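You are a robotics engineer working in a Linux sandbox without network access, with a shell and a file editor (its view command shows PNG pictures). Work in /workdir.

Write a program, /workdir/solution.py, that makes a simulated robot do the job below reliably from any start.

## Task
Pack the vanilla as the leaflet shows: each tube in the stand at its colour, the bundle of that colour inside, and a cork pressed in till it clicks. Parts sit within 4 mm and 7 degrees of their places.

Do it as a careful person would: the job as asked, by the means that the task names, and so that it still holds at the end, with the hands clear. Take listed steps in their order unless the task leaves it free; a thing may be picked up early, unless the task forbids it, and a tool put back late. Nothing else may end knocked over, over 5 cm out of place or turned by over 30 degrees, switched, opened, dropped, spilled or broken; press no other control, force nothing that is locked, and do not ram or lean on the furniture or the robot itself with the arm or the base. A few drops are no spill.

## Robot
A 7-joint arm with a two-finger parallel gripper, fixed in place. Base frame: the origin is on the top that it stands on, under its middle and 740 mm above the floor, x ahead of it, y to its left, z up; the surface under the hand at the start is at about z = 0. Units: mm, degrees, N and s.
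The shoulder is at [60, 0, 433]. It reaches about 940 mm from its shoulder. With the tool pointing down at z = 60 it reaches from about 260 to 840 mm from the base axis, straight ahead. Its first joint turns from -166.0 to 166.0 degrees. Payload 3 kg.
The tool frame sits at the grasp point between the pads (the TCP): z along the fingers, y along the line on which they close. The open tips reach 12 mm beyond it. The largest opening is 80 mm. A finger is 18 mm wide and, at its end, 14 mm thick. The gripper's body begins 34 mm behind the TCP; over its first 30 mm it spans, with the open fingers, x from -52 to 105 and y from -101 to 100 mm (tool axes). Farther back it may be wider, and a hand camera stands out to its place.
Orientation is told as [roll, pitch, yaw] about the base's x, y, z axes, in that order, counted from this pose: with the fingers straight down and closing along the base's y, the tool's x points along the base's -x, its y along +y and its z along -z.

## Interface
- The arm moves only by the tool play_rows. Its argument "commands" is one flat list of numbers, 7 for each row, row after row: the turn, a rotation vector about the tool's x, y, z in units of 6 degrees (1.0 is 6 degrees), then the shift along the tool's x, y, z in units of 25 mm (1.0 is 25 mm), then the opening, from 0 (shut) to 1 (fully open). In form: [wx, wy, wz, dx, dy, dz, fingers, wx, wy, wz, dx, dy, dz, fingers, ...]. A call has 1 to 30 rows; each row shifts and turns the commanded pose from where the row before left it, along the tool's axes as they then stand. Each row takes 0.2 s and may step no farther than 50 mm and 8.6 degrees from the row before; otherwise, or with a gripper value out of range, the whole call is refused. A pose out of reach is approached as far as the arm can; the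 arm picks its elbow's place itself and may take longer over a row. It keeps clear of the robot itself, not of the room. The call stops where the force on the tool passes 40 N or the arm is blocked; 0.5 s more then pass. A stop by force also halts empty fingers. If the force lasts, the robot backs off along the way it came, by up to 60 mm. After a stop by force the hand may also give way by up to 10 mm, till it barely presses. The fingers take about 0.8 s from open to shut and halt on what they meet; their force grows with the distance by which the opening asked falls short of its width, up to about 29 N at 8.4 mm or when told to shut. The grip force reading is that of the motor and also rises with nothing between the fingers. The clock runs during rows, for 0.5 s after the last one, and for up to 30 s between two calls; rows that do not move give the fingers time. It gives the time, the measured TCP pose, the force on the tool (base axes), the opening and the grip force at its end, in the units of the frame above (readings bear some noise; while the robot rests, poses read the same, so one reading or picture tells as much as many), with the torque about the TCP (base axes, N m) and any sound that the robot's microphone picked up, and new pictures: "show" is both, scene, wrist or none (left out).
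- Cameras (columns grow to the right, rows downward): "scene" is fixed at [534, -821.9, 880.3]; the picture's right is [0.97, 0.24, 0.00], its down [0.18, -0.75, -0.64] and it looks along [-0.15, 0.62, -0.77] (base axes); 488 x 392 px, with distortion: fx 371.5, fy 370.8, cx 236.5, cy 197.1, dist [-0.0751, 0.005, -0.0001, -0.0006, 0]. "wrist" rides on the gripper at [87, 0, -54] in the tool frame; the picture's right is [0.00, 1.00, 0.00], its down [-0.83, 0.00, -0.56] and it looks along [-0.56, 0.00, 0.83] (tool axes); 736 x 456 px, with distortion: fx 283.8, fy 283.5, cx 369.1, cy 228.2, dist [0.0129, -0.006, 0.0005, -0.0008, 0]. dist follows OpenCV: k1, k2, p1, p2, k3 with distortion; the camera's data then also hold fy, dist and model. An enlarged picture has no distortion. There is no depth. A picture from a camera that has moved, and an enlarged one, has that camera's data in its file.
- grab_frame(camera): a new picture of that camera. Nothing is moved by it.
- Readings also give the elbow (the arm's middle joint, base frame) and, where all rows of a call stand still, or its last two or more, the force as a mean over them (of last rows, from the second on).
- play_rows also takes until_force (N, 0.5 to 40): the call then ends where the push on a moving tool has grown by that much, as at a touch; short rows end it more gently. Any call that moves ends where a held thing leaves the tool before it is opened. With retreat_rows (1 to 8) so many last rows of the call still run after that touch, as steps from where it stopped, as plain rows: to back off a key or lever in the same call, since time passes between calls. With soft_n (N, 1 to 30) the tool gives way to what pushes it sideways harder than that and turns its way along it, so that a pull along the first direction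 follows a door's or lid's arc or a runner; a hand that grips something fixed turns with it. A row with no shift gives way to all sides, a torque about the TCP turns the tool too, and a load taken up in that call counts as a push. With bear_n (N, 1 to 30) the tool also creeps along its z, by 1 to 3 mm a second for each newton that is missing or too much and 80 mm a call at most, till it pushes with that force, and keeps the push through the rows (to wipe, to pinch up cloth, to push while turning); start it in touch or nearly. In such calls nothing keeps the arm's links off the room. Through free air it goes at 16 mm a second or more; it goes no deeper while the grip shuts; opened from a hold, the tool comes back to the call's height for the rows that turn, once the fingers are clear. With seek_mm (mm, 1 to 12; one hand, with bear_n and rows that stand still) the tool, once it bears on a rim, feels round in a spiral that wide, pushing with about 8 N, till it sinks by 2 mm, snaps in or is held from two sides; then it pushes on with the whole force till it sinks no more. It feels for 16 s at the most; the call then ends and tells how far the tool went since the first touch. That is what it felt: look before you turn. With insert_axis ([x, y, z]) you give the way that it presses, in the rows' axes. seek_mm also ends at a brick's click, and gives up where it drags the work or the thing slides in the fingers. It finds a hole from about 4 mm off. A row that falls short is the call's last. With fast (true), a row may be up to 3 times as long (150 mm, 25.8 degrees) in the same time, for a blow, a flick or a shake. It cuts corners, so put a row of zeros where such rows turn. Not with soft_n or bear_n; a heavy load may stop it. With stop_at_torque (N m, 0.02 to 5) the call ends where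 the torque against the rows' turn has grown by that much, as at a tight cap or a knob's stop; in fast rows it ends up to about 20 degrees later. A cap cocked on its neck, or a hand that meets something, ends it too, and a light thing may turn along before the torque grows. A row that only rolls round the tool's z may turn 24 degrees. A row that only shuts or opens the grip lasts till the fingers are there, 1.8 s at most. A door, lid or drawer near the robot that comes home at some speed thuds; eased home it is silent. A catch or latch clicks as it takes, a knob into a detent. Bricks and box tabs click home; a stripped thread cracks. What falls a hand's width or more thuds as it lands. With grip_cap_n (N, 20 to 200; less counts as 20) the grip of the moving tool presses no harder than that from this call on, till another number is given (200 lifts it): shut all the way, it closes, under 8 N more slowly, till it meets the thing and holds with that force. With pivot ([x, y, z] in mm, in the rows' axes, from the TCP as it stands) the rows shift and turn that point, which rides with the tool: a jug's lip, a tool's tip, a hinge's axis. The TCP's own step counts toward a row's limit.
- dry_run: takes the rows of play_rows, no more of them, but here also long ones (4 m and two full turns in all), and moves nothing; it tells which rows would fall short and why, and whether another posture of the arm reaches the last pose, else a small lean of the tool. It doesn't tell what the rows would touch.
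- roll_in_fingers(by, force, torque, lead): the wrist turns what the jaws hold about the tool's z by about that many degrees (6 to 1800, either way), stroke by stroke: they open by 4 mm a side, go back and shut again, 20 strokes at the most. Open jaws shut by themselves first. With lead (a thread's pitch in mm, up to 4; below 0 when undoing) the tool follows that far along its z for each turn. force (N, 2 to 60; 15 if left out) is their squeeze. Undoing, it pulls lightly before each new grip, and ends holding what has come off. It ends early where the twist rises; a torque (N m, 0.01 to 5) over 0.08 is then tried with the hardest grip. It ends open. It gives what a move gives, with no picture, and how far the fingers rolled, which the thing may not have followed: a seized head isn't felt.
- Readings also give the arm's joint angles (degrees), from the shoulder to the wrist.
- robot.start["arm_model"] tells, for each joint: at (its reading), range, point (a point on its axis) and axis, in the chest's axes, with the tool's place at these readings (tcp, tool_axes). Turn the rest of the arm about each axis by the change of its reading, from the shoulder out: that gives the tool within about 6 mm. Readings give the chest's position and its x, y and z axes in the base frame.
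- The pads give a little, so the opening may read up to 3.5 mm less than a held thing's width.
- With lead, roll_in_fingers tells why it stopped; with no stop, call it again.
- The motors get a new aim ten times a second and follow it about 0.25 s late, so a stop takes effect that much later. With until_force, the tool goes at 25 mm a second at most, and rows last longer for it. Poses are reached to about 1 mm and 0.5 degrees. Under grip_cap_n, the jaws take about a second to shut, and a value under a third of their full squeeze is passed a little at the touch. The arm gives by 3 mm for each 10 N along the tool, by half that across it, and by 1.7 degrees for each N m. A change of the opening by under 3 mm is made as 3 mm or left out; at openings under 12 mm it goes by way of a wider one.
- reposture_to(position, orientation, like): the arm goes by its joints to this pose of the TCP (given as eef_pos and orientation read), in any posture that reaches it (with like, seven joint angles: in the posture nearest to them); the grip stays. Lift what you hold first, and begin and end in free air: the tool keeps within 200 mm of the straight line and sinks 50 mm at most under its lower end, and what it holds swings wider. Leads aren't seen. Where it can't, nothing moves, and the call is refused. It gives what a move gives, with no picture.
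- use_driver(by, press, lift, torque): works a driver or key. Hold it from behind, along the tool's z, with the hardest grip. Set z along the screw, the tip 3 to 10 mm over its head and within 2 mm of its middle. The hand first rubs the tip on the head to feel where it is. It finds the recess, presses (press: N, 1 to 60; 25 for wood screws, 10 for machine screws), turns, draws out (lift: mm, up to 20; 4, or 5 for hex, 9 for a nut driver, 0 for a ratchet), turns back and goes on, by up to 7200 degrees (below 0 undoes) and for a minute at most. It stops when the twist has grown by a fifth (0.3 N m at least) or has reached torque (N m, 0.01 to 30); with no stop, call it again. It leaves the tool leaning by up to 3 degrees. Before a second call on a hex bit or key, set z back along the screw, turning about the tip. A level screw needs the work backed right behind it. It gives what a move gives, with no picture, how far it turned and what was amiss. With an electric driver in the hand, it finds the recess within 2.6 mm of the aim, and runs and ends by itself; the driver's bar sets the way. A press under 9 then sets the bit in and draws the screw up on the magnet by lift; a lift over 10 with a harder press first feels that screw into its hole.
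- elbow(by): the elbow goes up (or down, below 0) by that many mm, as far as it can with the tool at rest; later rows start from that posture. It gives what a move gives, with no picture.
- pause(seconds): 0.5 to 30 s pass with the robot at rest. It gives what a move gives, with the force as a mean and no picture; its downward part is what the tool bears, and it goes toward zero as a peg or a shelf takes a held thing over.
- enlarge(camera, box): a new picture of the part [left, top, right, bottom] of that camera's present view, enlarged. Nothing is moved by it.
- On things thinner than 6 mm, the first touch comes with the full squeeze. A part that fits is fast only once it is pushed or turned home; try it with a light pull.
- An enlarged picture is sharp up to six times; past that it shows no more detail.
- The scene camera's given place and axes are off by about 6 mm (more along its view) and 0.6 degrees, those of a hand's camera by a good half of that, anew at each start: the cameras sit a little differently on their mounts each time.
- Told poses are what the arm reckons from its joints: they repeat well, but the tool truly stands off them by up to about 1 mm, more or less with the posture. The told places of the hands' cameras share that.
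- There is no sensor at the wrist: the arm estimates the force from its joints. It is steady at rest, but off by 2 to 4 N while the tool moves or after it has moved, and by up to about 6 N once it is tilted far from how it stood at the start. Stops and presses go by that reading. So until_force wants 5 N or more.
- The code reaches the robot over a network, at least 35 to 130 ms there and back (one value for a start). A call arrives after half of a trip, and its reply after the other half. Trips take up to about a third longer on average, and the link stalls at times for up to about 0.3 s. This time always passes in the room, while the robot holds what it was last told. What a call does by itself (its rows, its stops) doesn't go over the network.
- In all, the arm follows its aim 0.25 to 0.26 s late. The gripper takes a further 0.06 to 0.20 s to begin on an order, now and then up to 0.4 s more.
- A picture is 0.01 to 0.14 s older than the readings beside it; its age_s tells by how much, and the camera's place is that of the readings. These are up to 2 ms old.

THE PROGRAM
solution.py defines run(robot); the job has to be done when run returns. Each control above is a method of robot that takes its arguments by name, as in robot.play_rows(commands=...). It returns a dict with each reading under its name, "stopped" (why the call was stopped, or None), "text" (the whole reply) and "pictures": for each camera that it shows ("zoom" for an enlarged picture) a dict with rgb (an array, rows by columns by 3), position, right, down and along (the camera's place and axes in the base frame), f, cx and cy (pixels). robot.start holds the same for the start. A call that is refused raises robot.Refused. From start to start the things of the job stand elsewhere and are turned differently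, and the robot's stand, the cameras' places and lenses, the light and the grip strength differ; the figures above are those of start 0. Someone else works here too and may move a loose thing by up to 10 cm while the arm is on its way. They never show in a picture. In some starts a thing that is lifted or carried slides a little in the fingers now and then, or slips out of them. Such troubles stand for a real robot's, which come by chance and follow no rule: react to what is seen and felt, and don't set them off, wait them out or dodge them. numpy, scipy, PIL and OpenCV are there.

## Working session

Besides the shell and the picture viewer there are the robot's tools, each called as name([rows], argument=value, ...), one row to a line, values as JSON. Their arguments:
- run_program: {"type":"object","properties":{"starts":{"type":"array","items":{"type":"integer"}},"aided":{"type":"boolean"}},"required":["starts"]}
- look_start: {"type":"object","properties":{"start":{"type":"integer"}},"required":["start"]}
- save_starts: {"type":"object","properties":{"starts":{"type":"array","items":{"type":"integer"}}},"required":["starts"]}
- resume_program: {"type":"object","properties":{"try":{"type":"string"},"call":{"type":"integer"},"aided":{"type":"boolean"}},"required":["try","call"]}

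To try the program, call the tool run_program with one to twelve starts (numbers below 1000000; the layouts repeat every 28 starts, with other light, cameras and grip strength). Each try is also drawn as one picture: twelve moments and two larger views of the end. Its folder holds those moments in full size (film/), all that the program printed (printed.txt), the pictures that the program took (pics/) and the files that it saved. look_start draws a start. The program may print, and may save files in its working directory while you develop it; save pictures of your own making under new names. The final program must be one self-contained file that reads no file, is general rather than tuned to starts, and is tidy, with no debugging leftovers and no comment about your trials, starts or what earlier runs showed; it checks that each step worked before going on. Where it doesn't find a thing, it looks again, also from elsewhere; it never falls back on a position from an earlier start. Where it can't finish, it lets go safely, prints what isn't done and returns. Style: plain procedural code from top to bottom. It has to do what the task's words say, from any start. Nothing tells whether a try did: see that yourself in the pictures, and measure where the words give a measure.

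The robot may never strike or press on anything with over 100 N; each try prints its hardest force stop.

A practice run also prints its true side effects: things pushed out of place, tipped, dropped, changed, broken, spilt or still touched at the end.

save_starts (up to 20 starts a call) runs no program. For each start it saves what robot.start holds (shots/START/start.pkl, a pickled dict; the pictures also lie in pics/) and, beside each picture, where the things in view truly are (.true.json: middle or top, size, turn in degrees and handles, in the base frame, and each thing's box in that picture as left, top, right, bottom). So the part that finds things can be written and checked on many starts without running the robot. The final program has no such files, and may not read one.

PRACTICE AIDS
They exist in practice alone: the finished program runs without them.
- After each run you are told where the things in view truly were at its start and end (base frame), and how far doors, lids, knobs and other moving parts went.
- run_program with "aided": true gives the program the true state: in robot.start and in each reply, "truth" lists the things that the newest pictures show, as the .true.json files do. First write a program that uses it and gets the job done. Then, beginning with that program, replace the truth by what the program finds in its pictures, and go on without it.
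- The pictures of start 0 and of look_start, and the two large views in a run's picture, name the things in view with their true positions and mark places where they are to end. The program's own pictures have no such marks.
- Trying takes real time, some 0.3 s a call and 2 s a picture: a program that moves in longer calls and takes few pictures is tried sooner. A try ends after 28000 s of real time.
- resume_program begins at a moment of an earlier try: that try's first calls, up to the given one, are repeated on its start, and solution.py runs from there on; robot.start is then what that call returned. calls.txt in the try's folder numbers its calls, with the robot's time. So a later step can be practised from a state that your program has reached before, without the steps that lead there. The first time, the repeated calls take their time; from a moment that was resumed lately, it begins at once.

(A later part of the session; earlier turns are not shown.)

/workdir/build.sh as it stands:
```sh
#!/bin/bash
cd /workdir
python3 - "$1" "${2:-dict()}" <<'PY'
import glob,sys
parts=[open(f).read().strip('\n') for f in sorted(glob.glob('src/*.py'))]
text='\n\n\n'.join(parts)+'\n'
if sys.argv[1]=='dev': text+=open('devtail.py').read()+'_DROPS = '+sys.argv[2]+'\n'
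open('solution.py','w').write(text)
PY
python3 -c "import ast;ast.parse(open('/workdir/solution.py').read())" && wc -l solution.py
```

```bash
cd /workdir; cat src/40_move* src/50_look*
```

```text
BODIES = {  # each round thing's extent along its axis, and its radius
    "tube": (0, TUBE_LENGTH, 15), "bundle": (-BUNDLE_LENGTH / 2, BUNDLE_LENGTH / 2, 9.5), "cork": (0, CORK_HEIGHT, 17),
    "mug": (0, 97, 78), "orange": (0, 72, 40)}
FIXTURES = [  # the table, the robot's plate with its foot and post, and the robot's trunk
    solid(frame([0, 0, -50]), [3000, 3000, 50]), solid(frame([-30, 45, 85]), [180, 165, 15]),
    solid(frame([0, 0, 35]), [0, 0, 35], 100), solid(frame([-160, 170, 700]), [0, 0, 600], 32),
    solid(frame([20, 0, 130]), [40, 25, 30], 72), solid(frame([60, 0, 215]), [0, 0, 115], 66),
    solid(frame([60, 0, 415]), [0, 0, 85], 105)]


def furniture(job):
    """The fixtures, the leaflet with its prop, the wall behind it and the stand, as solids."""
    sheet = job.leaflet.pose
    return FIXTURES + [
        solid(sheet @ frame(axes=LEAFLET_LEAN) @ frame([0, 149, -26]), [213, 151, 30]),
        solid(sheet @ frame([0, 165, 133]), [213, 32, 133]), solid(sheet @ frame([0, 300, 600]), [2000, 100, 800]),
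        solid(shifted(job.stand.pose, STAND_TOP / 2 * UP), [135, 38, STAND_TOP / 2])]


def body(kind, pose):
    low, high, radius = BODIES[kind]
    return solid(pose @ frame([0, 0, (low + high) / 2]), [0, 0, (high - low) / 2], radius)


def obstacles(job, but=None, beds=True):
    """All that is known to stand about, as solids."""
    solids = furniture(job)
    for thing in job.things:
        if beds and thing.bed is not None:
            solids += [solid(thing.bed @ frame([0, 0, 3]), [60, 30, 4])]
            solids += [solid(thing.bed @ frame([x, 0, 7]), [7, 34, 7]) for x in (-TIE, TIE)]
        if thing.pose is not None and not thing.held and thing is not but:
            solids.append(body(thing.kind, thing.pose))
    return solids


def filling(kind, pose):
    """Balls that fill a round thing at this pose."""
    low, high, radius = BODIES[kind]
    return balls(apply(pose, np.linspace(low + 0.7 * radius, high - 0.7 * radius, 12)[:, None] * UP), radius + 1)


def load_shape(job):
    """Balls, in the tool's axes, that fill what the hand holds."""
    return np.vstack([np.zeros((0, 4))] + [filling(thing.kind, np.linalg.inv(thing.grip)) for thing in job.things if thing.held])


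def note(job, reply):
    """Takes over the readings of a reply and tells whether the move ran to its end."""
    axes = Rotation.from_euler("xyz", reply["orientation"], degrees=True).as_matrix() @ DOWN_AXES
    job.tool, job.q = frame(reply["eef_pos"], axes), np.radians(reply["joint angles"])
    job.width, job.push = reply["gripper_width"], reply["contact_force"][2]
    job.heard += str(reply.get("heard", ""))
    for thing in job.things:
        if thing.held:
            thing.pose = job.tool @ np.linalg.inv(thing.grip)
            if job.opening == 0 and job.width < 6:
                lose(thing)
                raise RuntimeError(f"the {thing.name} slipped out of the fingers")
    return not reply.get("stopped")


def lose(thing):
    """Forgets where a thing is, but not where to begin looking for it."""
    thing.last, thing.pose, thing.held, thing.placed = thing.pose[:3, 3], None, False, False


def play(job, rows, **options):
    rows = np.column_stack([rows, np.full(len(rows), job.opening / 80)])
    return all(note(job, job.robot.play_rows(commands=rows[first:first + 30].ravel().tolist(), **options))
               for first in range(0, len(rows), 30))


def set_fingers(job, opening):
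    job.opening = opening
    play(job, np.zeros((1, 6)))


def glide(job, goal, step=15.0, **options):
    """Moves the tool straight to the goal, by at most the step in each row; tells whether it got there."""
    twist, way = rotation_vector(job.tool[:3, :3].T @ goal[:3, :3]), goal[:3, 3] - job.tool[:3, 3]
    count = int(max(norm(way) / step, np.degrees(norm(twist)) / 4)) + 1
    axes = job.tool[:3, :3] @ Rotation.from_rotvec(np.outer(np.arange(count) / count, twist)).as_matrix()
    rows = np.column_stack([np.tile(np.degrees(twist) / 6, (count, 1)), way @ axes / 25]) / count
    return play(job, np.vstack([rows, np.zeros(6)]), **options)


def swing(job, goal, stretch=0.9):
    """Moves the arm by its joints to a posture, in stretches short enough to be accepted and gone straight."""
    for q in np.linspace(job.q, goal, int(np.abs(goal - job.q).max() / stretch) + 2)[1:]:
        tool = tool_at(q)
        try:
            reply = job.robot.reposture_to(position=tool[:3, 3].tolist(), like=np.degrees(q).tolist(),
                                           orientation=roll_pitch_yaw(tool[:3, :3] @ DOWN_AXES).tolist())
        except job.robot.Refused as refusal:
            if stretch < 0.15:
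                raise RuntimeError(f"a move was refused: {refusal}") from refusal
            swing(job, q, stretch / 3)
            continue
        if not note(job, reply):
            raise RuntimeError(f"a move was stopped: {reply['stopped']}")


def travel(job, goal):
    """Takes the arm to a posture, round all that stands about; tells whether there was a free way."""
    way = joint_path(job.q, goal, hand_shape(job.width, load_shape(job)), obstacles(job), job.chance)
    for posture in way:
        swing(job, posture)
    return bool(way) and play(job, np.zeros((1, 6)))
CAMERA = np.array([87.0, 0.0, -54.0])
QUARTERS = ([0, 0, 376, 233], [360, 0, 736, 233], [0, 223, 376, 456], [360, 223, 736, 456])
SURVEY_BEARINGS = (55, 0, -55, -90, -28, 28, 90)
SEATS = {"tube": HOLE_FLOOR, "bundle": HOLE_FLOOR + 6 + BUNDLE_LENGTH / 2, "cork": HOLE_FLOOR + TUBE_LENGTH - 12}
PROOF = {"cork": (17, 0.5)}
HUES = dict(zip(COLOURS, ([1, 0, 0], [0, -1, 0], [-0.7, -0.7, 0], [-0.6, 0.8, 0])))


def new_thing(kind, slot=None):
    colour = None if kind == "cork" else slot
    return SimpleNamespace(kind=kind, colour=colour, name=f"{colour} {kind}" if colour else kind, slot=slot, pose=None,
                           last=None, grain=np.inf, evidence=0, views=[], misses=[], bed=None, grip=None, held=False, placed=False)


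def seat(job, thing):
    """The pose in which a thing is to end."""
    return job.stand.pose @ frame([HOLES[thing.slot], 0, SEATS[thing.kind]])


def spot_of(thing, pose):
    return apply(pose, [key_point(thing)])[0]


def in_sight(job, view, thing, spot):
    """Whether such a thing at this spot would be over this table and show well in the view."""
    x, y, _ = apply(np.linalg.inv(job.leaflet.pose), [spot])[0]
    sight = view.pose[:3, 3] - spot
    framed = (np.abs(pixels(view, spot) - view.centre) < view.centre).all() and grain(view, spot) < 2.4
    screens = [body(other.kind, other.pose) for other in job.things
               if other.placed or thing.kind == "cork" and other.colour and other.pose is not None]
    return (norm(spot[:2]) < 1080 and abs(x) < 720 and y > -650 and framed and sight[2] > 0.42 * norm(sight)
            and clearance(np.linspace(spot, spot + sight, 80), 0.0, furniture(job) + screens) > 0)


def snap(job):
    picture = job.robot.grab_frame(camera="wrist")["pictures"]["wrist"]
    return less_fingers(view_of(picture, job.cast, job.mount), job.tool, job.width)


def track_stand(job, view):
    """Brings the stand's pose up to date and tells whether the view shows it well."""
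    stand = job.stand
    evidence, _, pose = settle(stand, stand.pose, view)
    if evidence < 120:
        near = sightings(stand, view, [], lambda spot: norm(spot - spot_of(stand, stand.pose)) < 200)
        evidence, _, pose = near[0] if near else (0, 0, None)
    if evidence < 120:
        return False
    sight = view.pose[:3, 3] - pose[:3, 3]
    if norm(sight) ** 2 / sight[2] < 480 or apart(pose, stand.pose) > 6:
        stand.pose = pose
    for thing in job.things:
        if thing.placed:
            thing.pose = seat(job, thing)
    return True


def take_sighting(thing, evidence, pose, view):
    """Sets a thing's pose from a sighting, unless a closer look has already shown it on that line of sight."""
    spot = spot_of(thing, pose)
    if thing.pose is not None:
        offset = norm(pixels(view, spot) - pixels(view, spot_of(thing, thing.pose))) * grain(view, spot)
        if offset < 10 and grain(view, spot) > 1.3 * thing.grain:
            return
        if thing.kind == "bundle" and pose[:3, 2] @ thing.pose[:3, 2] < 0:
            pose = pose @ frame(axes=DOWN_AXES)
        pose = aligned(thing.pose, pose)
    thing.pose, thing.grain, thing.evidence = pose, grain(view, spot), evidence
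    if thing.kind == "bundle":
        bed = frame([*pose[:2, 3], 0], turn(2, np.arctan2(pose[1, 2], pose[0, 2])))
        thing.bed = bed if 17 < pose[2, 3] < 28 and abs(pose[2, 2]) < 0.08 else None


def best_sightings(job, alike, view):
    """Where the view shows things of one sort, as (evidence, pose); less proof is needed where one is known to be."""
    hidden, enough = [job.stand] + [thing for thing in job.things if thing.placed], PROOF.get(alike[0].kind, (13, 0.4))
    anywhere = sightings(alike[0], view, hidden, lambda spot: in_sight(job, view, alike[0], spot))
    found = [(evidence, pose) for evidence, contrast, pose in anywhere if evidence > enough[0] and contrast > enough[1]]
    for thing in alike:
        if thing.pose is not None and np.isfinite(thing.grain) and 0.1 < grain(view, spot_of(thing, thing.pose)) < 1:
            evidence, _, pose = settle(thing, thing.pose, view)
            contrast, seen = match(thing, pose[None], view, plain=0.5)
            if contrast[0] > 0.45 and seen[0] > 40 and apart(pose, thing.pose) < 8:
                found.append((max(evidence, 10) * 1.1, pose))
    best = []
    for evidence, pose in sorted(found, key=lambda sighting: -sighting[0]):
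        if all(norm(spot_of(alike[0], pose) - spot_of(alike[0], other)) > 28 for _, other in best):
            best.append((evidence, pose))
    return best[:len(alike) + 1]


def mismatch(job, view, thing, evidence, pose):
    """How unlikely it is that a sighting is of this thing; endless if the thing is better known to be far from it."""
    if thing.pose is None:
        return 30 - evidence / 100
    spot = spot_of(thing, thing.pose)
    distance = norm(spot_of(thing, pose) - spot)
    if distance < 25:
        return distance / 10 - evidence / 10
    if thing.kind == "cork" and not (distance < 130 and in_sight(job, view, thing, spot)):
        return np.inf
    return distance / 10 + 40 + thing.evidence - evidence if evidence > thing.evidence * (0.5 if distance < 130 else 1) else np.inf


def notice(job, view):
    """Brings the poses of the loose things up to date, and returns those that the view shows."""
    track_stand(job, view)
    loose, seen = [thing for thing in job.things if not (thing.held or thing.placed)], []
    for name in sorted({thing.name for thing in loose}):
        alike = [thing for thing in loose if thing.name == name]
        found = best_sightings(job, alike, view)
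        costs = np.array([[mismatch(job, view, thing, *sighting) for sighting in found] for thing in alike])
        for _ in range(min(costs.shape)):
            j, k = np.unravel_index(costs.argmin(), costs.shape)
            if np.isfinite(costs[j, k]):
                take_sighting(alike[j], *found[k], view)
                seen.append(alike[j])
            costs[j], costs[:, k] = np.inf, np.inf
    return seen


def look(job, points, distance, slant, earlier, but=None):
    """A view of the points from about this far and this slant, or None; it joins the earlier views, and differs from them."""
    points, solids = np.array(points, float), obstacles(job)
    bearings, slants = (grid.ravel() for grid in np.meshgrid(np.radians(np.arange(0, 360, 15)), np.radians([-12, 0, 14])))
    axes = turn(2, bearings) @ turn(1, -np.radians(slant - 26) - slants) @ DOWN_AXES
    eyes = points.mean(0) - distance * axes @ turn(1, np.radians(-26)) @ UP
    costs, entries = rate_poses(frame(eyes - axes @ CAMERA, axes), hand_shape(job.width, load_shape(job)), solids, job.q)
    lines = points[:, None] + np.linspace(0.06, 0.9, 24)[:, None] * (eyes[:, None, None] - points[:, None])
    costs += 6 * (clearance(lines, 0.0, obstacles(job, but)) < 4).mean(1) + 3 * np.abs(slants) + job.chance.uniform(0, 0.2, len(costs))
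    for camera in earlier[-3:]:
        costs += 1.5 * (1 + axes[:, :, 1] @ camera[:3, 0]) ** 2
    for k in np.argsort(costs)[:3]:
        if np.isfinite(costs[k]) and travel(job, entries[k]):
            view = snap(job)
            earlier.append(view.pose)
            return view
    return None


def stand_marks(job):
    return apply(job.stand.pose, [[x, -28, STAND_TOP + 2] for x in HOLES.values()])


def most_evident(found, middle, reach):
    """The pose of the best sighting within reach of a point; None if none is beyond doubt."""
    sure = [sighting for sighting in found if sighting[0] > 180 and norm(sighting[2][:3, 3] - middle) < reach]
    return max(sure, key=lambda sighting: sighting[0])[2] if sure else None


def survey(job):
    """Looks over the table from high up for the stand and the leaflet, and returns the pictures.

    The finger pads in them tell how far the camera sits from its told place."""
    glide(job, shifted(job.tool, max(1, 450 - job.tool[2, 3]) * UP), 35)
    side, shots, shifts, stands, leaflets = 1 if job.tool[1, 3] > 0 else -1, [], [], [], []
    for bearing in SURVEY_BEARINGS:
        swing(job, np.radians([side * bearing, -25, 0, 117, 0, 104, 0]))
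        play(job, np.zeros((2, 6)))
        tiles = [job.robot.enlarge(camera="wrist", box=box)["pictures"]["zoom"] for box in QUARTERS]
        shots.append((stitched(tiles), job.tool))
        if len(shots) < 3:
            continue
        job.cast = colour_cast([picture for picture, _ in shots])
        for picture, tool in shots[len(shifts):]:
            view = view_of(picture, job.cast, np.eye(4))
            shifts.append(camera_shift(view, tool))
            job.mount = frame(np.median(shifts, 0))
            view.pose = view.pose @ job.mount
            stands += sightings(job.stand, less_fingers(view, tool, job.width), [], lambda spot: norm(spot) < 1000)
            leaflets += sightings(job.leaflet, view, [], lambda spot: norm(spot) < 1500)
        job.stand.pose = most_evident(stands, np.zeros(3), 1000)
        job.leaflet.pose = None if job.stand.pose is None else most_evident(leaflets, job.stand.pose[:3, 3], 650)
        if job.leaflet.pose is not None:
            return shots
    raise RuntimeError("the stand and the leaflet are nowhere to be seen")


def calibrate(job, shots):
    """Finds how the wrist camera is turned on its mount from three sides of the stand, and takes stock of all the views."""
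    sides, earlier = [], []
    for distance in (330, 250, 290, 330, 290, 330):
        view = look(job, apply(job.stand.pose, [[0, -15, STAND_TOP]]), distance, 26, earlier)
        before = job.stand.pose
        if view and track_stand(job, view):
            sides = sides + [view] if apart(before, job.stand.pose) < 25 else [view]
        if len(sides) == 3:
            break
    else:
        raise RuntimeError("the stand can't be seen from close by")
    stand = job.stand
    stand.pose, change = fit(stand, stand.pose, sides, stand.pose, [20, 20, 0, 0, 0, 0.3], 8, [0.2] * 3 + [0.007] * 3)
    job.mount = job.mount @ change
    for picture, tool in shots:
        notice(job, less_fingers(view_of(picture, job.cast, job.mount), tool, job.width))
    for view in sides:
        view.pose = view.pose @ change
        notice(job, view)


def inspect(job, thing):
    """Tells whether a close look shows a loose thing about where it is thought to be; if not, it counts as lost."""
    for distance in (250, 350, 280):
        view = look(job, [spot_of(thing, thing.pose)], distance, 34, thing.views, thing)
        if view and any(thing is other for other in notice(job, view)) and grain(view, spot_of(thing, thing.pose)) < 1.35:
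            return True
    lose(thing)
    return False


def find(job, thing):
    """Gets a close look at a loose thing, if need be by going over the table part by part; tells whether it showed."""
    if thing.pose is not None and inspect(job, thing):
        return True
    spots = apply(job.leaflet.pose, [[x, y, 0] for x in (-450, -150, 150, 450) for y in (-440, -150)] + [[-380, 80, 0], [380, 80, 0]])
    start = job.stand.pose[:3, 3] if thing.last is None else thing.last * [1, 1, 0]
    places = [(spot, []) for spot in [start, *sorted(spots, key=lambda spot: norm(spot - start))]]
    for spot, earlier in places[:1] + 2 * places:
        view = look(job, [spot + 40 * UP], 380, 32, earlier)
        if view:
            notice(job, view)
        if thing.pose is not None and inspect(job, thing):
            return True
    return False


def measure_load(job, thing, view):
    """Finds how the held thing sits between the fingers, where it may have slid or turned; tells whether it shows."""
    base = frame(job.tool[:3, 3], thing.pose[:3, :3])
    inner = np.linalg.inv(base) @ thing.pose
    slide = 12 if thing.kind == "cork" else 45
    across, lengthwise, tilt = (grid.ravel() for grid in np.meshgrid(
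        np.arange(-9, 10, 3), np.arange(-slide, slide + 1, 3), np.radians(np.arange(-45, 46, 2.5))))
    poses = base @ frame(axes=turn(1, tilt)) @ frame(np.column_stack([across, 0 * tilt, lengthwise])) @ inner
    contrast, seen = match(thing, poses, view, 1.2, 0.5)
    likely = (contrast - 0.2) * seen * np.exp(-np.abs(across) / 40 - np.abs(lengthwise) / 150 - np.abs(tilt) / 2)
    fits = [fit(thing, thing.pose, [view], base, [0.7, 1.5, 0.7, 0.01, 0.015, 0], 3)[0]]
    fits += [fit(thing, pose, [view], frame(job.tool[:3, 3], pose[:3, :3]), [8, 1, 12, 0.01, 0.25, 0], 3)[0]
             for pose in [thing.pose, *poses[np.argsort(-likely)[:5]]]]
    contrast, seen = match(thing, np.array(fits), view, 0.4, 0.8)
    evidence = (contrast - 0.2) * seen * [1 if k == 0 else 0.88 - apart(pose, thing.pose) / 400 for k, pose in enumerate(fits)]
    if contrast[evidence.argmax()] > 0.3:
        thing.pose = fits[evidence.argmax()]
        thing.grip = np.linalg.inv(thing.pose) @ job.tool
    return contrast[evidence.argmax()] > 0.3


def shows_seated(job, thing, view):
    """Whether the view shows the thing in its place in the stand."""
    pose = seat(job, thing)
    if thing.kind != "bundle":
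        _, contrast, fitted = settle(thing, pose, view)
        return contrast > 0.3 and apart(fitted, pose) < 4
    towards = view.pose[:3, 3] - pose[:3, 3]
    front = along(pose[:3, 3], UP) @ frame(axes=turn(2, np.arctan2(towards[1], towards[0])))
    u, v = pixels(view, apply(front, [[8, y, TIE + z] for z in range(-20, 21, 2) for y in (-4, 0, 4)])).T
    hue = ndimage.map_coordinates(view.features @ HUES[thing.colour], [v, u], order=1, cval=np.nan).reshape(-1, 3).mean(1)
    return hue[6:15].max() - max(hue[:6].min(), hue[15:].min()) > 0.08


def confirm(job, thing):
    """Looks at the stand, from more sides if need be, and tells whether the thing shows in its place."""
    earlier = []
    for distance in (310, 280, 350):
        spot = spot_of(thing, seat(job, thing)) + TIE * UP * (thing.kind == "bundle")
        view = look(job, np.vstack([stand_marks(job), spot, spot]), distance, 36, earlier, thing)
        if view:
            notice(job, view)
            if shows_seated(job, thing, view):
                return True
    return False
```

```bash
cd /workdir; cat src/60_job*; cat devtail.py
```

```text
RIM = HOLE_FLOOR + TUBE_LENGTH
BACK_OFF = 55.0
SPINS = frame(axes=turn(2, np.radians(np.arange(0, 360, 12))))
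WIDTHS = {"tube": 29.5, "bundle": 18.0, "cork": 33.5}
OPENINGS = {"tube": (54, 42, 37), "bundle": (36, 28, 24), "cork": (56, 44, 40)}
GRIPS = {  # cost, the tool's lean from the thing's axis, and the TCP's place across and along that axis
    "tube": [(abs(lean) / 30, lean, 0, 128) for lean in (0, -15, -30, -42, -54)]
            + [(2 + abs(lean + 50) / 20, lean, -3, 122) for lean in (-45, -60, -75)]
            + [(3, -48, -7, 139), (4, -62, -3, 104), (5, -75, -3, 92), (6, -90, -3, 75), (7, -90, -3, 45)],
    "bundle": [(extra + abs(lean + 45) / 20, lean, across, height) for lean in (-45, -33, -60, -75, -90)
               for extra, across, height in ((0, -8.5, 34), (2, -6, 50), (3, -6, 12))],
    "cork": [(abs(lean) / 25, lean, 0, 25) for lean in (0, 15, -15, 30, -30, 45, -45)]
            + [(1.5 + abs(lean) / 25, lean, 2 * np.sign(lean), 22) for lean in (20, -20, 35, -35, 50, -50, 65, -65)]}
LAYOVER_POSES = {  # cost and pose; a cork that is upside down comes upright by way of its rim
    "tube": [(0, RESTS["tube"][0]), (4, RESTS["tube"][1])], "bundle": [(0, RESTS["bundle"][1])],
    "cork": [(0, RESTS["cork"][0]), (3, frame([0, 0, 21], turn(1, np.radians(100)))), (18, RESTS["cork"][1])]}
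SLACK = {"tube": 4.5, "cork": 7}
SPARE_GRIPS = {  # grips that serve only to bring a thing to a better place
    "tube": [(5 + abs(height - 75) / 25 + abs(abs(lean) - 80) / 40, lean, 3 * np.sign(lean), height)
             for lean in (-120, -105, -90, -75, -60, -45, 45, 60, 75, 90, 105, 120) for height in (15, 35, 55, 75, 95, 115, 135)],
    "bundle": [(4 + abs(height) / 25, lean, 8 * np.sign(lean), height)
               for lean in (-90, -70, -50, 50, 70, 90) for height in (-34, -12, 0, 22, 34)],
    "cork": [(3 + abs(abs(lean) - 120) / 20, lean, 2 * np.sign(lean), 10) for lean in (-140, -128, -115, 115, 128, 140)]
            + [(5, lean, 2 * np.sign(lean), 19) for lean in (-105, -90, -78, 78, 90, 105)] + [(7, 180, 0, 11)]}


def destination(job, thing):
    """Where a thing goes: its pose, the height of the mouth that it enters, and how low the TCP may go."""
    return SimpleNamespace(pose=seat(job, thing), mouth=STAND_TOP if thing.kind == "tube" else RIM,
                           lowest=RIM + 19 if thing.kind == "bundle" else 0, final=True, cost=0)


def height_to_clear(thing, pose, mouth):
    """How far a thing at this pose has to rise for its underside to come level with the mouth."""
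    low, high, radius = BODIES[thing.kind]
    return mouth - pose[2, 3] - min(low * pose[2, 2], high * pose[2, 2]) + radius * norm(pose[:2, 2])


def plan_taking(job, thing, pose, grip, solids):
    """The best way to get this grip on a thing at this pose, as (cost, tool pose, posture before it, opening)."""
    ends = [pose[:3, 2], -pose[:3, 2]] if thing.kind == "bundle" else [pose[:3, 2]]
    tools = (along(pose[:3, 3], ends)[:, None] @ SPINS @ grip).reshape(-1, 4, 4)
    spot, eyes = spot_of(thing, pose), apply(tools, [CAMERA - BACK_OFF * UP])
    doubts = 3.0 * (clearance(spot + np.linspace(0.15, 0.9, 16)[:, None] * (eyes - spot), 0.0, solids) < 3)
    for miss in thing.misses:
        doubts += 2 * np.exp(-(apart(tools, miss) / 30) ** 2)
    for extra, opening in enumerate(OPENINGS[thing.kind]):
        costs, entries = rate_poses(tools, hand_shape(opening), solids, job.q, (-BACK_OFF * tools[:, :3, 2], 60 * UP))
        costs += extra ** 2 + doubts + job.chance.uniform(0, 0.1, len(costs))
        if np.isfinite(costs.min()):
            break
    return costs.min(), tools[costs.argmin()], entries[costs.argmin()], opening


def plan_putting(job, thing, goal, grip, solids):
    """The best way to bring a thing in this grip to the goal, as (cost, posture above it)."""
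    tools = along(goal.pose[:3, 3], goal.pose[:3, 2]) @ SPINS @ grip
    lifts = np.maximum(0, goal.lowest - tools[:, 2, 3])
    tools = shifted(tools, lifts[:, None] * UP)
    rises = (height_to_clear(thing, goal.pose, goal.mouth) + 30 - lifts)[:, None] * UP
    costs, entries = rate_poses(tools, hand_shape(WIDTHS[thing.kind] + 12), solids, job.q, (rises, -BACK_OFF * tools[:, :3, 2]))
    costs[lifts > (np.inf if goal.final else 6)] = np.inf
    return costs.min(), entries[costs.argmin()]


def plan_carrying(job, thing, pose, goals):
    """The best grip for taking a thing from this pose to one of the goals, with the plan for taking it; or None."""
    solids, best, plan = obstacles(job, thing), np.inf, None
    for cost, lean, across, height in sorted(GRIPS[thing.kind] + ([] if goals[0].final else SPARE_GRIPS[thing.kind])):
        grip = frame([across, 0, height], turn(1, np.radians(lean)) @ DOWN_AXES)
        if cost + 4 > best or hand_clearance(grip, HAND_BALLS, [body(thing.kind, np.eye(4))]) < -3:
            continue
        taking, tool, entry, opening = plan_taking(job, thing, pose, grip, solids)
        for goal in goals:
            total = cost + taking + goal.cost
            if total + 1 < best:
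                total += plan_putting(job, thing, goal, grip, solids)[0]
                if total < best:
                    best, plan = total, SimpleNamespace(cost=total, grip=grip, tool=tool, entry=entry, opening=opening, goal=goal)
    return plan


def layovers(job, thing):
    """Free places on the table, well within reach, where a thing may be put down to be taken anew; the best first."""
    spots = apply(job.leaflet.pose, job.chance.uniform([-480, -480, 0], [480, -40, 0], (400, 3)))
    room = clearance(spots[:, None] + 5 * UP, 140.0, obstacles(job)[1:])
    spots = spots[np.argsort(np.abs(norm(spots - SHOULDER * [1, 1, 0]) - 480) - 4 * room)[:7]]
    goals = []
    for (extra, rest), spot in itertools.product(LAYOVER_POSES[thing.kind], spots):
        pose = frame(spot, turn(2, job.chance.uniform(0, 2 * np.pi))) @ rest
        middle = apply(pose, [np.mean(BODIES[thing.kind][:2]) * UP])[0]
        goals.append(SimpleNamespace(pose=shifted(pose, (spot - middle) * [1, 1, 0]), mouth=15, lowest=18, final=False, cost=extra))
    return goals


def foreseen(job, thing):
    """The job as it will stand when it is this thing's turn."""
    turn_of = [other is thing for other in job.things].index(True)
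    earlier = [SimpleNamespace(**{**vars(other), "pose": seat(job, other)}) for other in job.things[:turn_of]]
    return SimpleNamespace(**{**vars(job), "things": earlier + job.things[turn_of:]})


def plan_move(job, thing, aside):
    """A plan that brings a loose thing to its place, or else to a layover; or None."""
    direct = None if aside else plan_carrying(job, thing, thing.pose, [destination(job, thing)])
    return direct or plan_carrying(job, thing, thing.pose, layovers(job, thing))


def clear_way(job, thing):
    """Moves aside the loose part that most keeps the hand from this thing; tells whether it did."""
    others = [other for other in job.things if other.slot and other.pose is not None and not other.placed and other is not thing]
    rest = [one for one in job.things if not any(one is other for other in others)]
    plan = plan_move(SimpleNamespace(**{**vars(job), "things": rest}), thing, False)
    if not (plan and others):
        return False
    tools, shape = np.array([plan.tool, tool_at(plan.entry)]), hand_shape(plan.opening)
    room = [min(*hand_clearance(tools, shape, solids), arm_clearance(plan.entry, solids))
            for solids in ([body(other.kind, other.pose)] for other in others)]
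    return min(room) < CLEAR and move(job, others[np.argmin(room)], aside=True)


def drag(job, thing):
    """Rolls or draws a low thing under the fingertips towards more room and better reach; tells whether it did."""
    shape, solids = filling(thing.kind, thing.pose), obstacles(job, thing)
    top, ways = shape[:, :3].mean(0) + (shape[0, 3] - 1) * UP, 28 * SPINS[:, :3, 0]
    if np.ptp(shape[:, 2]) > 60:
        return False
    room = clearance(shape[:, :3] + ways[:, None], shape[:, 3], obstacles(job, thing, beds=False)[1:])
    way = ways[np.argmax(room - 0.4 * np.abs(norm(top + ways - SHOULDER) - 640))]
    leans = [turn(2, bearing) @ turn(1, lean) @ turn(2, -bearing) for lean in (0.4, 0.8) for bearing in np.arange(8) * np.pi / 4]
    axes = (np.array([np.eye(3)] + leans)[:, None] @ SPINS[::2, :3, :3] @ DOWN_AXES).reshape(-1, 3, 3)
    tools = frame(top - way / 4, axes) @ frame(-12 * UP)
    tools = shifted(tools, np.outer(top[2] + 3 - apply(tools, hand_shape(0)[len(HAND_BALLS):, :3])[..., 2].min(1), UP))
    costs, entries = rate_poses(tools, hand_shape(0), solids, job.q, (40 * UP, way))
    best = np.argmin(costs + 50 * (1 + axes[:, 2, 2]) + np.abs(axes[:, :, 1] @ way) / 10)
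    set_fingers(job, 0)
    if not (np.isfinite(costs[best]) and travel(job, entries[best])):
        return False
    glide(job, shifted(tools[best], 4 * UP), 10)
    glide(job, shifted(tools[best], -9 * UP), 1.5, until_force=5)
    glide(job, shifted(job.tool, way), 3, bear_n=4)
    glide(job, shifted(job.tool, 40 * UP), 8)
    thing.pose, thing.grain = shifted(thing.pose, way / 2), np.inf
    return True


def take(job, thing, aside):
    """Picks a loose thing up and returns the goal that the grip suits."""
    if not find(job, thing):
        raise LookupError(f"the {thing.name} is nowhere to be seen")
    for _ in range(4):
        plan = plan_move(job, thing, aside)
        if not plan:
            if aside or not (clear_way(job, thing) or drag(job, thing)):
                raise LookupError(f"the hand can't get at the {thing.name}")
            raise RuntimeError(f"the {thing.name} had to be freed first")
        held_at = np.linalg.inv(thing.pose) @ plan.tool
        thing.misses.append(plan.tool)
        set_fingers(job, plan.opening)
        if not travel(job, plan.entry):
            raise RuntimeError(f"there is no free way to the {thing.name}")
        if not any(thing is other for other in notice(job, snap(job))):
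            raise RuntimeError(f"the {thing.name} isn't where it was")
        tool = thing.pose @ held_at
        ways_in = shifted(np.tile(tool, (6, 1, 1)), np.outer(np.linspace(0, -BACK_OFF, 6), tool[:3, 2]))
        if apart(tool, plan.tool) < 12 and hand_clearance(ways_in, hand_shape(plan.opening), obstacles(job, thing)).min() > 0:
            break
    else:
        raise RuntimeError(f"the {thing.name} doesn't show in one place twice")
    arrived = glide(job, ways_in[3], 12) and glide(job, tool, 4, until_force=8)
    if not arrived and apart(job.tool, tool) > 5:
        raise RuntimeError(f"the fingers met something on the way to the {thing.name}")
    set_fingers(job, 0)
    if abs(job.width - WIDTHS[thing.kind]) > 4:
        set_fingers(job, plan.opening)
        raise RuntimeError(f"the fingers didn't close on the {thing.name}")
    thing.held, thing.grip, thing.misses = True, plan.grip, []
    glide(job, shifted(job.tool, 60 * UP), 10)
    return plan.goal


def hover(job, thing, goal):
    """Brings the held thing over the goal, and returns the tool pose that sets it there."""
    for _ in range(4):
        cost, entry = plan_putting(job, thing, goal, thing.grip, obstacles(job))
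        if not (np.isfinite(cost) and travel(job, entry)):
            raise RuntimeError(f"the {thing.name} can't be brought there as it is held")
        grip, before, view = thing.grip, goal.pose, snap(job)
        if not measure_load(job, thing, view) and goal.final:
            raise RuntimeError(f"the {thing.name} doesn't show between the fingers")
        if goal.final and track_stand(job, view):
            goal.pose = seat(job, thing)
        if apart(grip, thing.grip) + apart(before, goal.pose) < 10:
            tool = aligned(thing.pose, goal.pose) @ thing.grip
            return shifted(tool, max(0, goal.lowest - tool[2, 3]) * UP)
    raise RuntimeError(f"the {thing.name} doesn't keep still in the fingers")


def put(job, thing, goal):
    """Lowers the held thing into its goal, and lets go once it is in."""
    tool = hover(job, thing, goal)
    depth = height_to_clear(thing, tool @ np.linalg.inv(thing.grip), goal.mouth)
    glide(job, shifted(tool, (depth + 5) * UP), 5, until_force=8)
    if goal.final and thing.kind == "bundle":
        glide(job, tool, 4, until_force=6)
        home = job.tool[2, 3] - tool[2, 3] < depth / 2
    else:
        for seeking in (False, True):
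            if seeking:
                play(job, np.zeros((5, 6)), bear_n=8, seek_mm=5, insert_axis=(-UP @ job.tool[:3, :3]).tolist())
                tool = shifted(job.tool, (goal.pose[2, 3] - thing.pose[2, 3]) * UP)
            glide(job, shifted(tool, -5 * UP * goal.final), 2, until_force=7)
            measure_load(job, thing, snap(job))
            home = "snap" in job.heard or abs(thing.pose[2, 3] - goal.pose[2, 3]) < (SLACK[thing.kind] if goal.final else 12)
            if home or not goal.final or thing.pose[2, 3] < goal.pose[2, 3]:
                break
    if not home:
        raise RuntimeError(f"the {thing.name} didn't go in")
    thing.held, thing.placed, thing.pose, thing.grain = False, goal.final, goal.pose, np.inf
    set_fingers(job, WIDTHS[thing.kind] + 12)
    glide(job, job.tool @ frame(-BACK_OFF * UP), 12)


def press(job, cork):
    """Presses a cork that sits in its tube home with the shut fingers; tells whether it clicked."""
    tools = seat(job, cork) @ SPINS @ frame((CORK_HEIGHT + 12) * UP, DOWN_AXES)
    set_fingers(job, 0)
    costs, entries = rate_poses(tools, hand_shape(0), obstacles(job, cork), job.q, (35 * UP,))
    if not (np.isfinite(costs.min()) and travel(job, entries[costs.argmin()])):
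        raise RuntimeError("the hand can't get over the cork")
    tool = tools[costs.argmin()]
    glide(job, shifted(tool, 14 * UP), 8)
    glide(job, shifted(tool, -3 * UP), 2, until_force=7)
    for _ in range(16):
        if "snap" in job.heard or job.push > 34 or job.tool[2, 3] < tool[2, 3] - 4:
            break
        if not play(job, [[0, 0, 0, 0, 0, 1.5 / 25], [0] * 6]):
            break
    glide(job, shifted(job.tool, 55 * UP), 12)
    return "snap" in job.heard


def recover(job):
    """Gets the hand out of a tight spot, straight up, and gives what fell the time to come to rest."""
    try:
        if job.tool[2, 3] < 260:
            glide(job, shifted(job.tool, 50 * UP), 10)
        note(job, job.robot.pause(seconds=2))
    except RuntimeError as trouble:
        print(f"While backing off: {trouble}.")


def set_aside(job, thing):
    """Puts the held thing down on a free part of the table."""
    for layover in layovers(job, thing):
        if np.isfinite(plan_putting(job, thing, layover, thing.grip, obstacles(job))[0]):
            return put(job, thing, layover)
    raise RuntimeError(f"there is no place to put the {thing.name} down")


def let_go(job, thing):
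    """Frees the hand of what it still holds: at a free place, or else by lowering it till it rests on something."""
    for _ in range(3):
        try:
            return set_aside(job, thing)
        except RuntimeError as trouble:
            print(f"While putting down: {trouble}.")
            recover(job)
        if not thing.held:
            return
    thing.held = False
    glide(job, shifted(job.tool, (15 - job.tool[2, 3]) * UP), 4, until_force=7)
    set_fingers(job, WIDTHS[thing.kind] + 12)
    glide(job, job.tool @ frame(-BACK_OFF * UP), 12)


def move(job, thing, aside=False):
    """Brings a loose thing to its place, or only aside, with fresh attempts after setbacks; tells whether it got there."""
    failures, goal = 0, None
    for _ in range(6 if aside else 14):
        try:
            if not thing.held:
                failures, goal, job.heard = 0, take(job, thing, aside), ""
            if failures < 3:
                put(job, thing, goal)
            else:
                set_aside(job, thing)
            if aside or thing.placed:
                return True
        except RuntimeError as trouble:
            print(f"Setback: {trouble}.")
            if thing.placed:
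                return True
            failures += 1
            recover(job)
        except LookupError as trouble:
            print(f"Setback: {trouble}.")
            break
    if thing.held:
        let_go(job, thing)
    return False


def lies_home(job, thing):
    """Tells whether a thing that is nowhere else to be seen is in its place after all."""
    thing.pose, thing.placed = seat(job, thing), True
    if not confirm(job, thing):
        lose(thing)
    return thing.placed


def pack(job, thing):
    """Puts one thing in its place and checks it there; tells whether that is done."""
    for _ in range(5):
        try:
            if not (thing.placed or move(job, thing) or thing.pose is None and lies_home(job, thing)):
                break
            clicked = thing.kind == "cork" and ("snap" in job.heard or press(job, thing))
            seen = confirm(job, thing)
            if clicked or seen and thing.kind != "cork":
                return True
            if not seen:
                lose(thing)
        except RuntimeError as trouble:
            print(f"Setback: {trouble}.")
            recover(job)
    return False


def make_room(job, thing):
    """Moves a thing aside, while it still can be got at, if the filled stand would hem it in."""
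    goals = [destination(job, thing)]
    later = plan_carrying(foreseen(job, thing), thing, thing.pose, goals)
    if not later or later.cost > 9:
        now = plan_carrying(job, thing, thing.pose, goals)
        if now and (not later or now.cost < later.cost - 2):
            move(job, thing, aside=True)


def run(robot):
    parts = [new_thing(kind, slot) for kind in ("tube", "bundle", "cork") for slot in COLOURS]
    job = SimpleNamespace(robot=robot, stand=new_thing("stand"), leaflet=new_thing("leaflet"), mount=np.eye(4), opening=80,
                          things=parts + [new_thing("mug"), new_thing("orange")], heard="", chance=np.random.default_rng(0))
    undone = list(range(len(parts)))
    try:
        note(job, robot.start)
        calibrate(job, survey(job))
        for thing in parts:
            if thing.pose is None:
                find(job, thing)
        for thing in parts:
            if thing.pose is not None and thing.kind != "tube":
                make_room(job, thing)
        for k, thing in enumerate(parts):
            if k - len(COLOURS) not in undone and pack(job, thing):
                undone.remove(k)
    except (RuntimeError, robot.Refused) as trouble:
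        print(f"Stopping: {trouble}.")
    for k in undone:
        print(f"Not done: the {parts[k].kind} at {parts[k].slot}.")
    if not undone:
        print("All four tubes are in the stand, filled and corked.")


# ---------------- dev tail (not part of the final program)
import time as _time, pickle as _pickle, traceback as _tb
_L = open('trace.txt', 'w')
_S = SimpleNamespace(clock=0, depth=0, truth=[], n=0, job=None, pics=0, t0=0, dropped=0)
def _say(*a):
    print(f'[{_S.clock:6.1f} c{_S.n}]', '  ' * _S.depth, *a, file=_L, flush=True)
def _r(v, d=1): return np.round(np.asarray(v, float), d).tolist()
class _Robot:
    def __init__(self, robot):
        self.r = robot; self.start = robot.start; self.Refused = robot.Refused
    def __getattr__(self, name):
        f = getattr(self.r, name)
        def g(**k):
            if _S.clock - _S.t0 > _DROPS.get('limit', 1700) or _time.process_time() > 700: raise KeyboardInterrupt('too long')
            try:
                rep = f(**k)
            except self.Refused as e:
                _say('   !refused', name, _r(np.degrees(_S.job.q), 0), '->', _r(k.get('like', 0), 0), e)
                raise
            _S.n += 1
            _S.clock = rep.get('clock', _S.clock)
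            if rep.get('truth'): _S.truth = rep['truth']
            if rep.get('stopped') or rep.get('heard'):
                _say(f'   !{name}', 'stopped:', rep.get('stopped'), 'heard:', rep.get('heard'), 'F', rep.get('contact_force'), 'pos', rep.get('eef_pos'), 'w', rep.get('gripper_width'))
            held = [t for t in _S.job.things if t.held] if _S.job else []
            if held and name in ('play_rows', 'reposture_to') and rep['gripper_width'] > 6 and _S.job.opening == 0:
                t = held[0]
                if not hasattr(t, 'drop'): t.drop = _S.rng.choice([1, 1, 2, 2, 3]) if _S.rng.random() < _DROPS.get(t.kind, 0) and _S.dropped < _DROPS.get('most', 2) else -1
                t.drop -= 1
                if t.drop == 0:
                    self.r.play_rows(commands=[0, 0, 0, 0, 0, 0, (rep['gripper_width'] + 14) / 80]); rep = self.r.play_rows(commands=[0.] * 7); _S.n += 2
                    _S.dropped += 1
                    _say('   !TEST DROP', t.name, rep['eef_pos']); print('drop', t.name, _r(rep['eef_pos'], 0))
            if name == 'grab_frame':
                _S.pics += 1; _S.picture = rep['pictures'][k['camera']]
            return rep
        return g
def _mid(t): return apply(t.pose, [np.mean(BODIES[t.kind][:2]) * UP])[0]
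def _err(t):
    if t.pose is None: return f'{t.name}:?'
    c = [np.array(x['centre'], float) for x in _S.truth if t.kind in x['name'] and (t.colour is None or t.colour in x['name'])]
    m = _mid(t) if t.kind != 'stand' else t.pose[:3, 3] + 17 * UP
    if not c: return f'{t.name}@{_r(m,0)}'
    e = min((m - x for x in c), key=norm)
    return f'{t.name}@{_r(m,0)}' + (f't{np.degrees(np.arccos(np.clip(t.pose[2,2],-1,1))):.0f}' if t.kind in ('cork','tube') and t.pose[2,2] < .97 else '') + (f' e{_r(e)}' if norm(e) > 2 else '')
def _dump(tag, **k):
    job = _S.job
    state = {a: b for a, b in vars(job).items() if a != 'robot'}
    _pickle.dump(dict(job=state, truth=_S.truth, **k), open(f'd_{_S.n:04d}_{tag}.pkl', 'wb'))
def _wrap(name, post=None):
    f = globals()[name]
    def g(job, *a, **k):
        _S.job = job
        who = ' '.join(x.name for x in a if hasattr(x, 'name'))
        t0 = _time.process_time()
        if post is None: _say(name, who)
        _S.depth += post is None
        try:
            out = f(job, *a, **k)
        except Exception as e:
            _S.depth -= post is None
            _say(name, who, 'RAISED', repr(e))
            raise
        _S.depth -= post is None
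        if post: _say(name, who, post(job, out, *a), f'({_time.process_time() - t0:.1f}s)')
        return out
    globals()[name] = g
for _n in 'survey calibrate inspect find take put hover press recover set_aside pack confirm let_go clear_way drag lies_home'.split(): _wrap(_n)
def _snap_post(job, out):
    _dump('snap', picture=_S.picture)
    return f'tool {_r(job.tool[:3,3],0)} z {_r(job.tool[:3,2],2)}'
_wrap('snap', _snap_post)
_wrap('notice', lambda job, out, v: '; '.join(_err(t) for t in [job.stand] + out))
_wrap('measure_load', lambda job, out, t, v: f'{out} {_err(t)} grip {_r(t.grip[:3,3])} rot {_r(np.degrees(rotation_vector(t.grip[:3,:3] @ DOWN_AXES)))} axis {_r(t.pose[:3,2],3)}')
_wrap('shows_seated', lambda job, out, t, v: str(out))
_wrap('plan_move', lambda job, p, t, *a: 'None' if p is None else f'cost {p.cost:.1f} final {p.goal.final} to {_r(p.goal.pose[:3,3],0)} up {p.goal.pose[2,2]:.1f} grip {_r(p.grip[:3,3])} lean {_r(np.degrees(rotation_vector(p.grip[:3,:3] @ DOWN_AXES)))} open {p.opening} q {_r(np.degrees(p.entry),0)}')
_wrap('travel', lambda job, out, q: f'{out} qerr {np.degrees(np.abs(job.q - q).max()):.1f} tool {_r(job.tool[:3,3],0)} w {job.width}')
_wrap('glide', lambda job, out, goal, *a: f'{out} to {_r(goal[:3,3])} off {_r(job.tool[:3,3] - goal[:3,3])} push {job.push} w {job.width}')
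_wrap('set_fingers', lambda job, out, o: f'{o} -> {job.width}')
_run = run
def _resume(robot):
    job = _S.job = SimpleNamespace(**_pickle.load(open(_DROPS['resume'], 'rb'))['job'], robot=robot)
    for t in job.things:
        t.misses, t.drop = [], -1
        if t.held: lose(t)
    note(job, robot.start); job.opening = job.width
    for t in [t for t in job.things[:12] if not t.placed][:_DROPS.get('count', 1)]: print(t.name, pack(job, t))
def _dog(*a):
    raise KeyboardInterrupt('watchdog')
def run(robot):
    try:
        import signal
        signal.signal(signal.SIGVTALRM, _dog); signal.setitimer(signal.ITIMER_VIRTUAL, 800)
    except Exception as e:
        _say('no watchdog', e)
    _S.rng = np.random.default_rng(int(sum(robot.start['eef_pos']) * 10) + int(robot.start['joint angles'][0] * 10 + 2000) + sum(int(p['rgb'].sum()) for p in robot.start['pictures'].values()))
    _S.t0 = _S.clock = robot.start['clock']
    try:
        (_resume if 'resume' in _DROPS else _run)(_Robot(robot))
    except BaseException:
        _tb.print_exc(file=_L); _L.flush()
        print('CRASH', _tb.format_exc()[-400:])
    _say('end', 'pictures', _S.pics, 'cpu', round(_time.process_time()))
    import resource; print('clock', _S.clock, 'calls', _S.n, 'pictures', _S.pics, 'MB', resource.getrusage(0).ru_maxrss // 1024)
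```

```bash
cd /workdir; cp -r src /tmp/src_v5; ./build.sh final; grep -n "_say\|truth\|pickle\|open(" solution.py | head
```

```text
1387 solution.py
```

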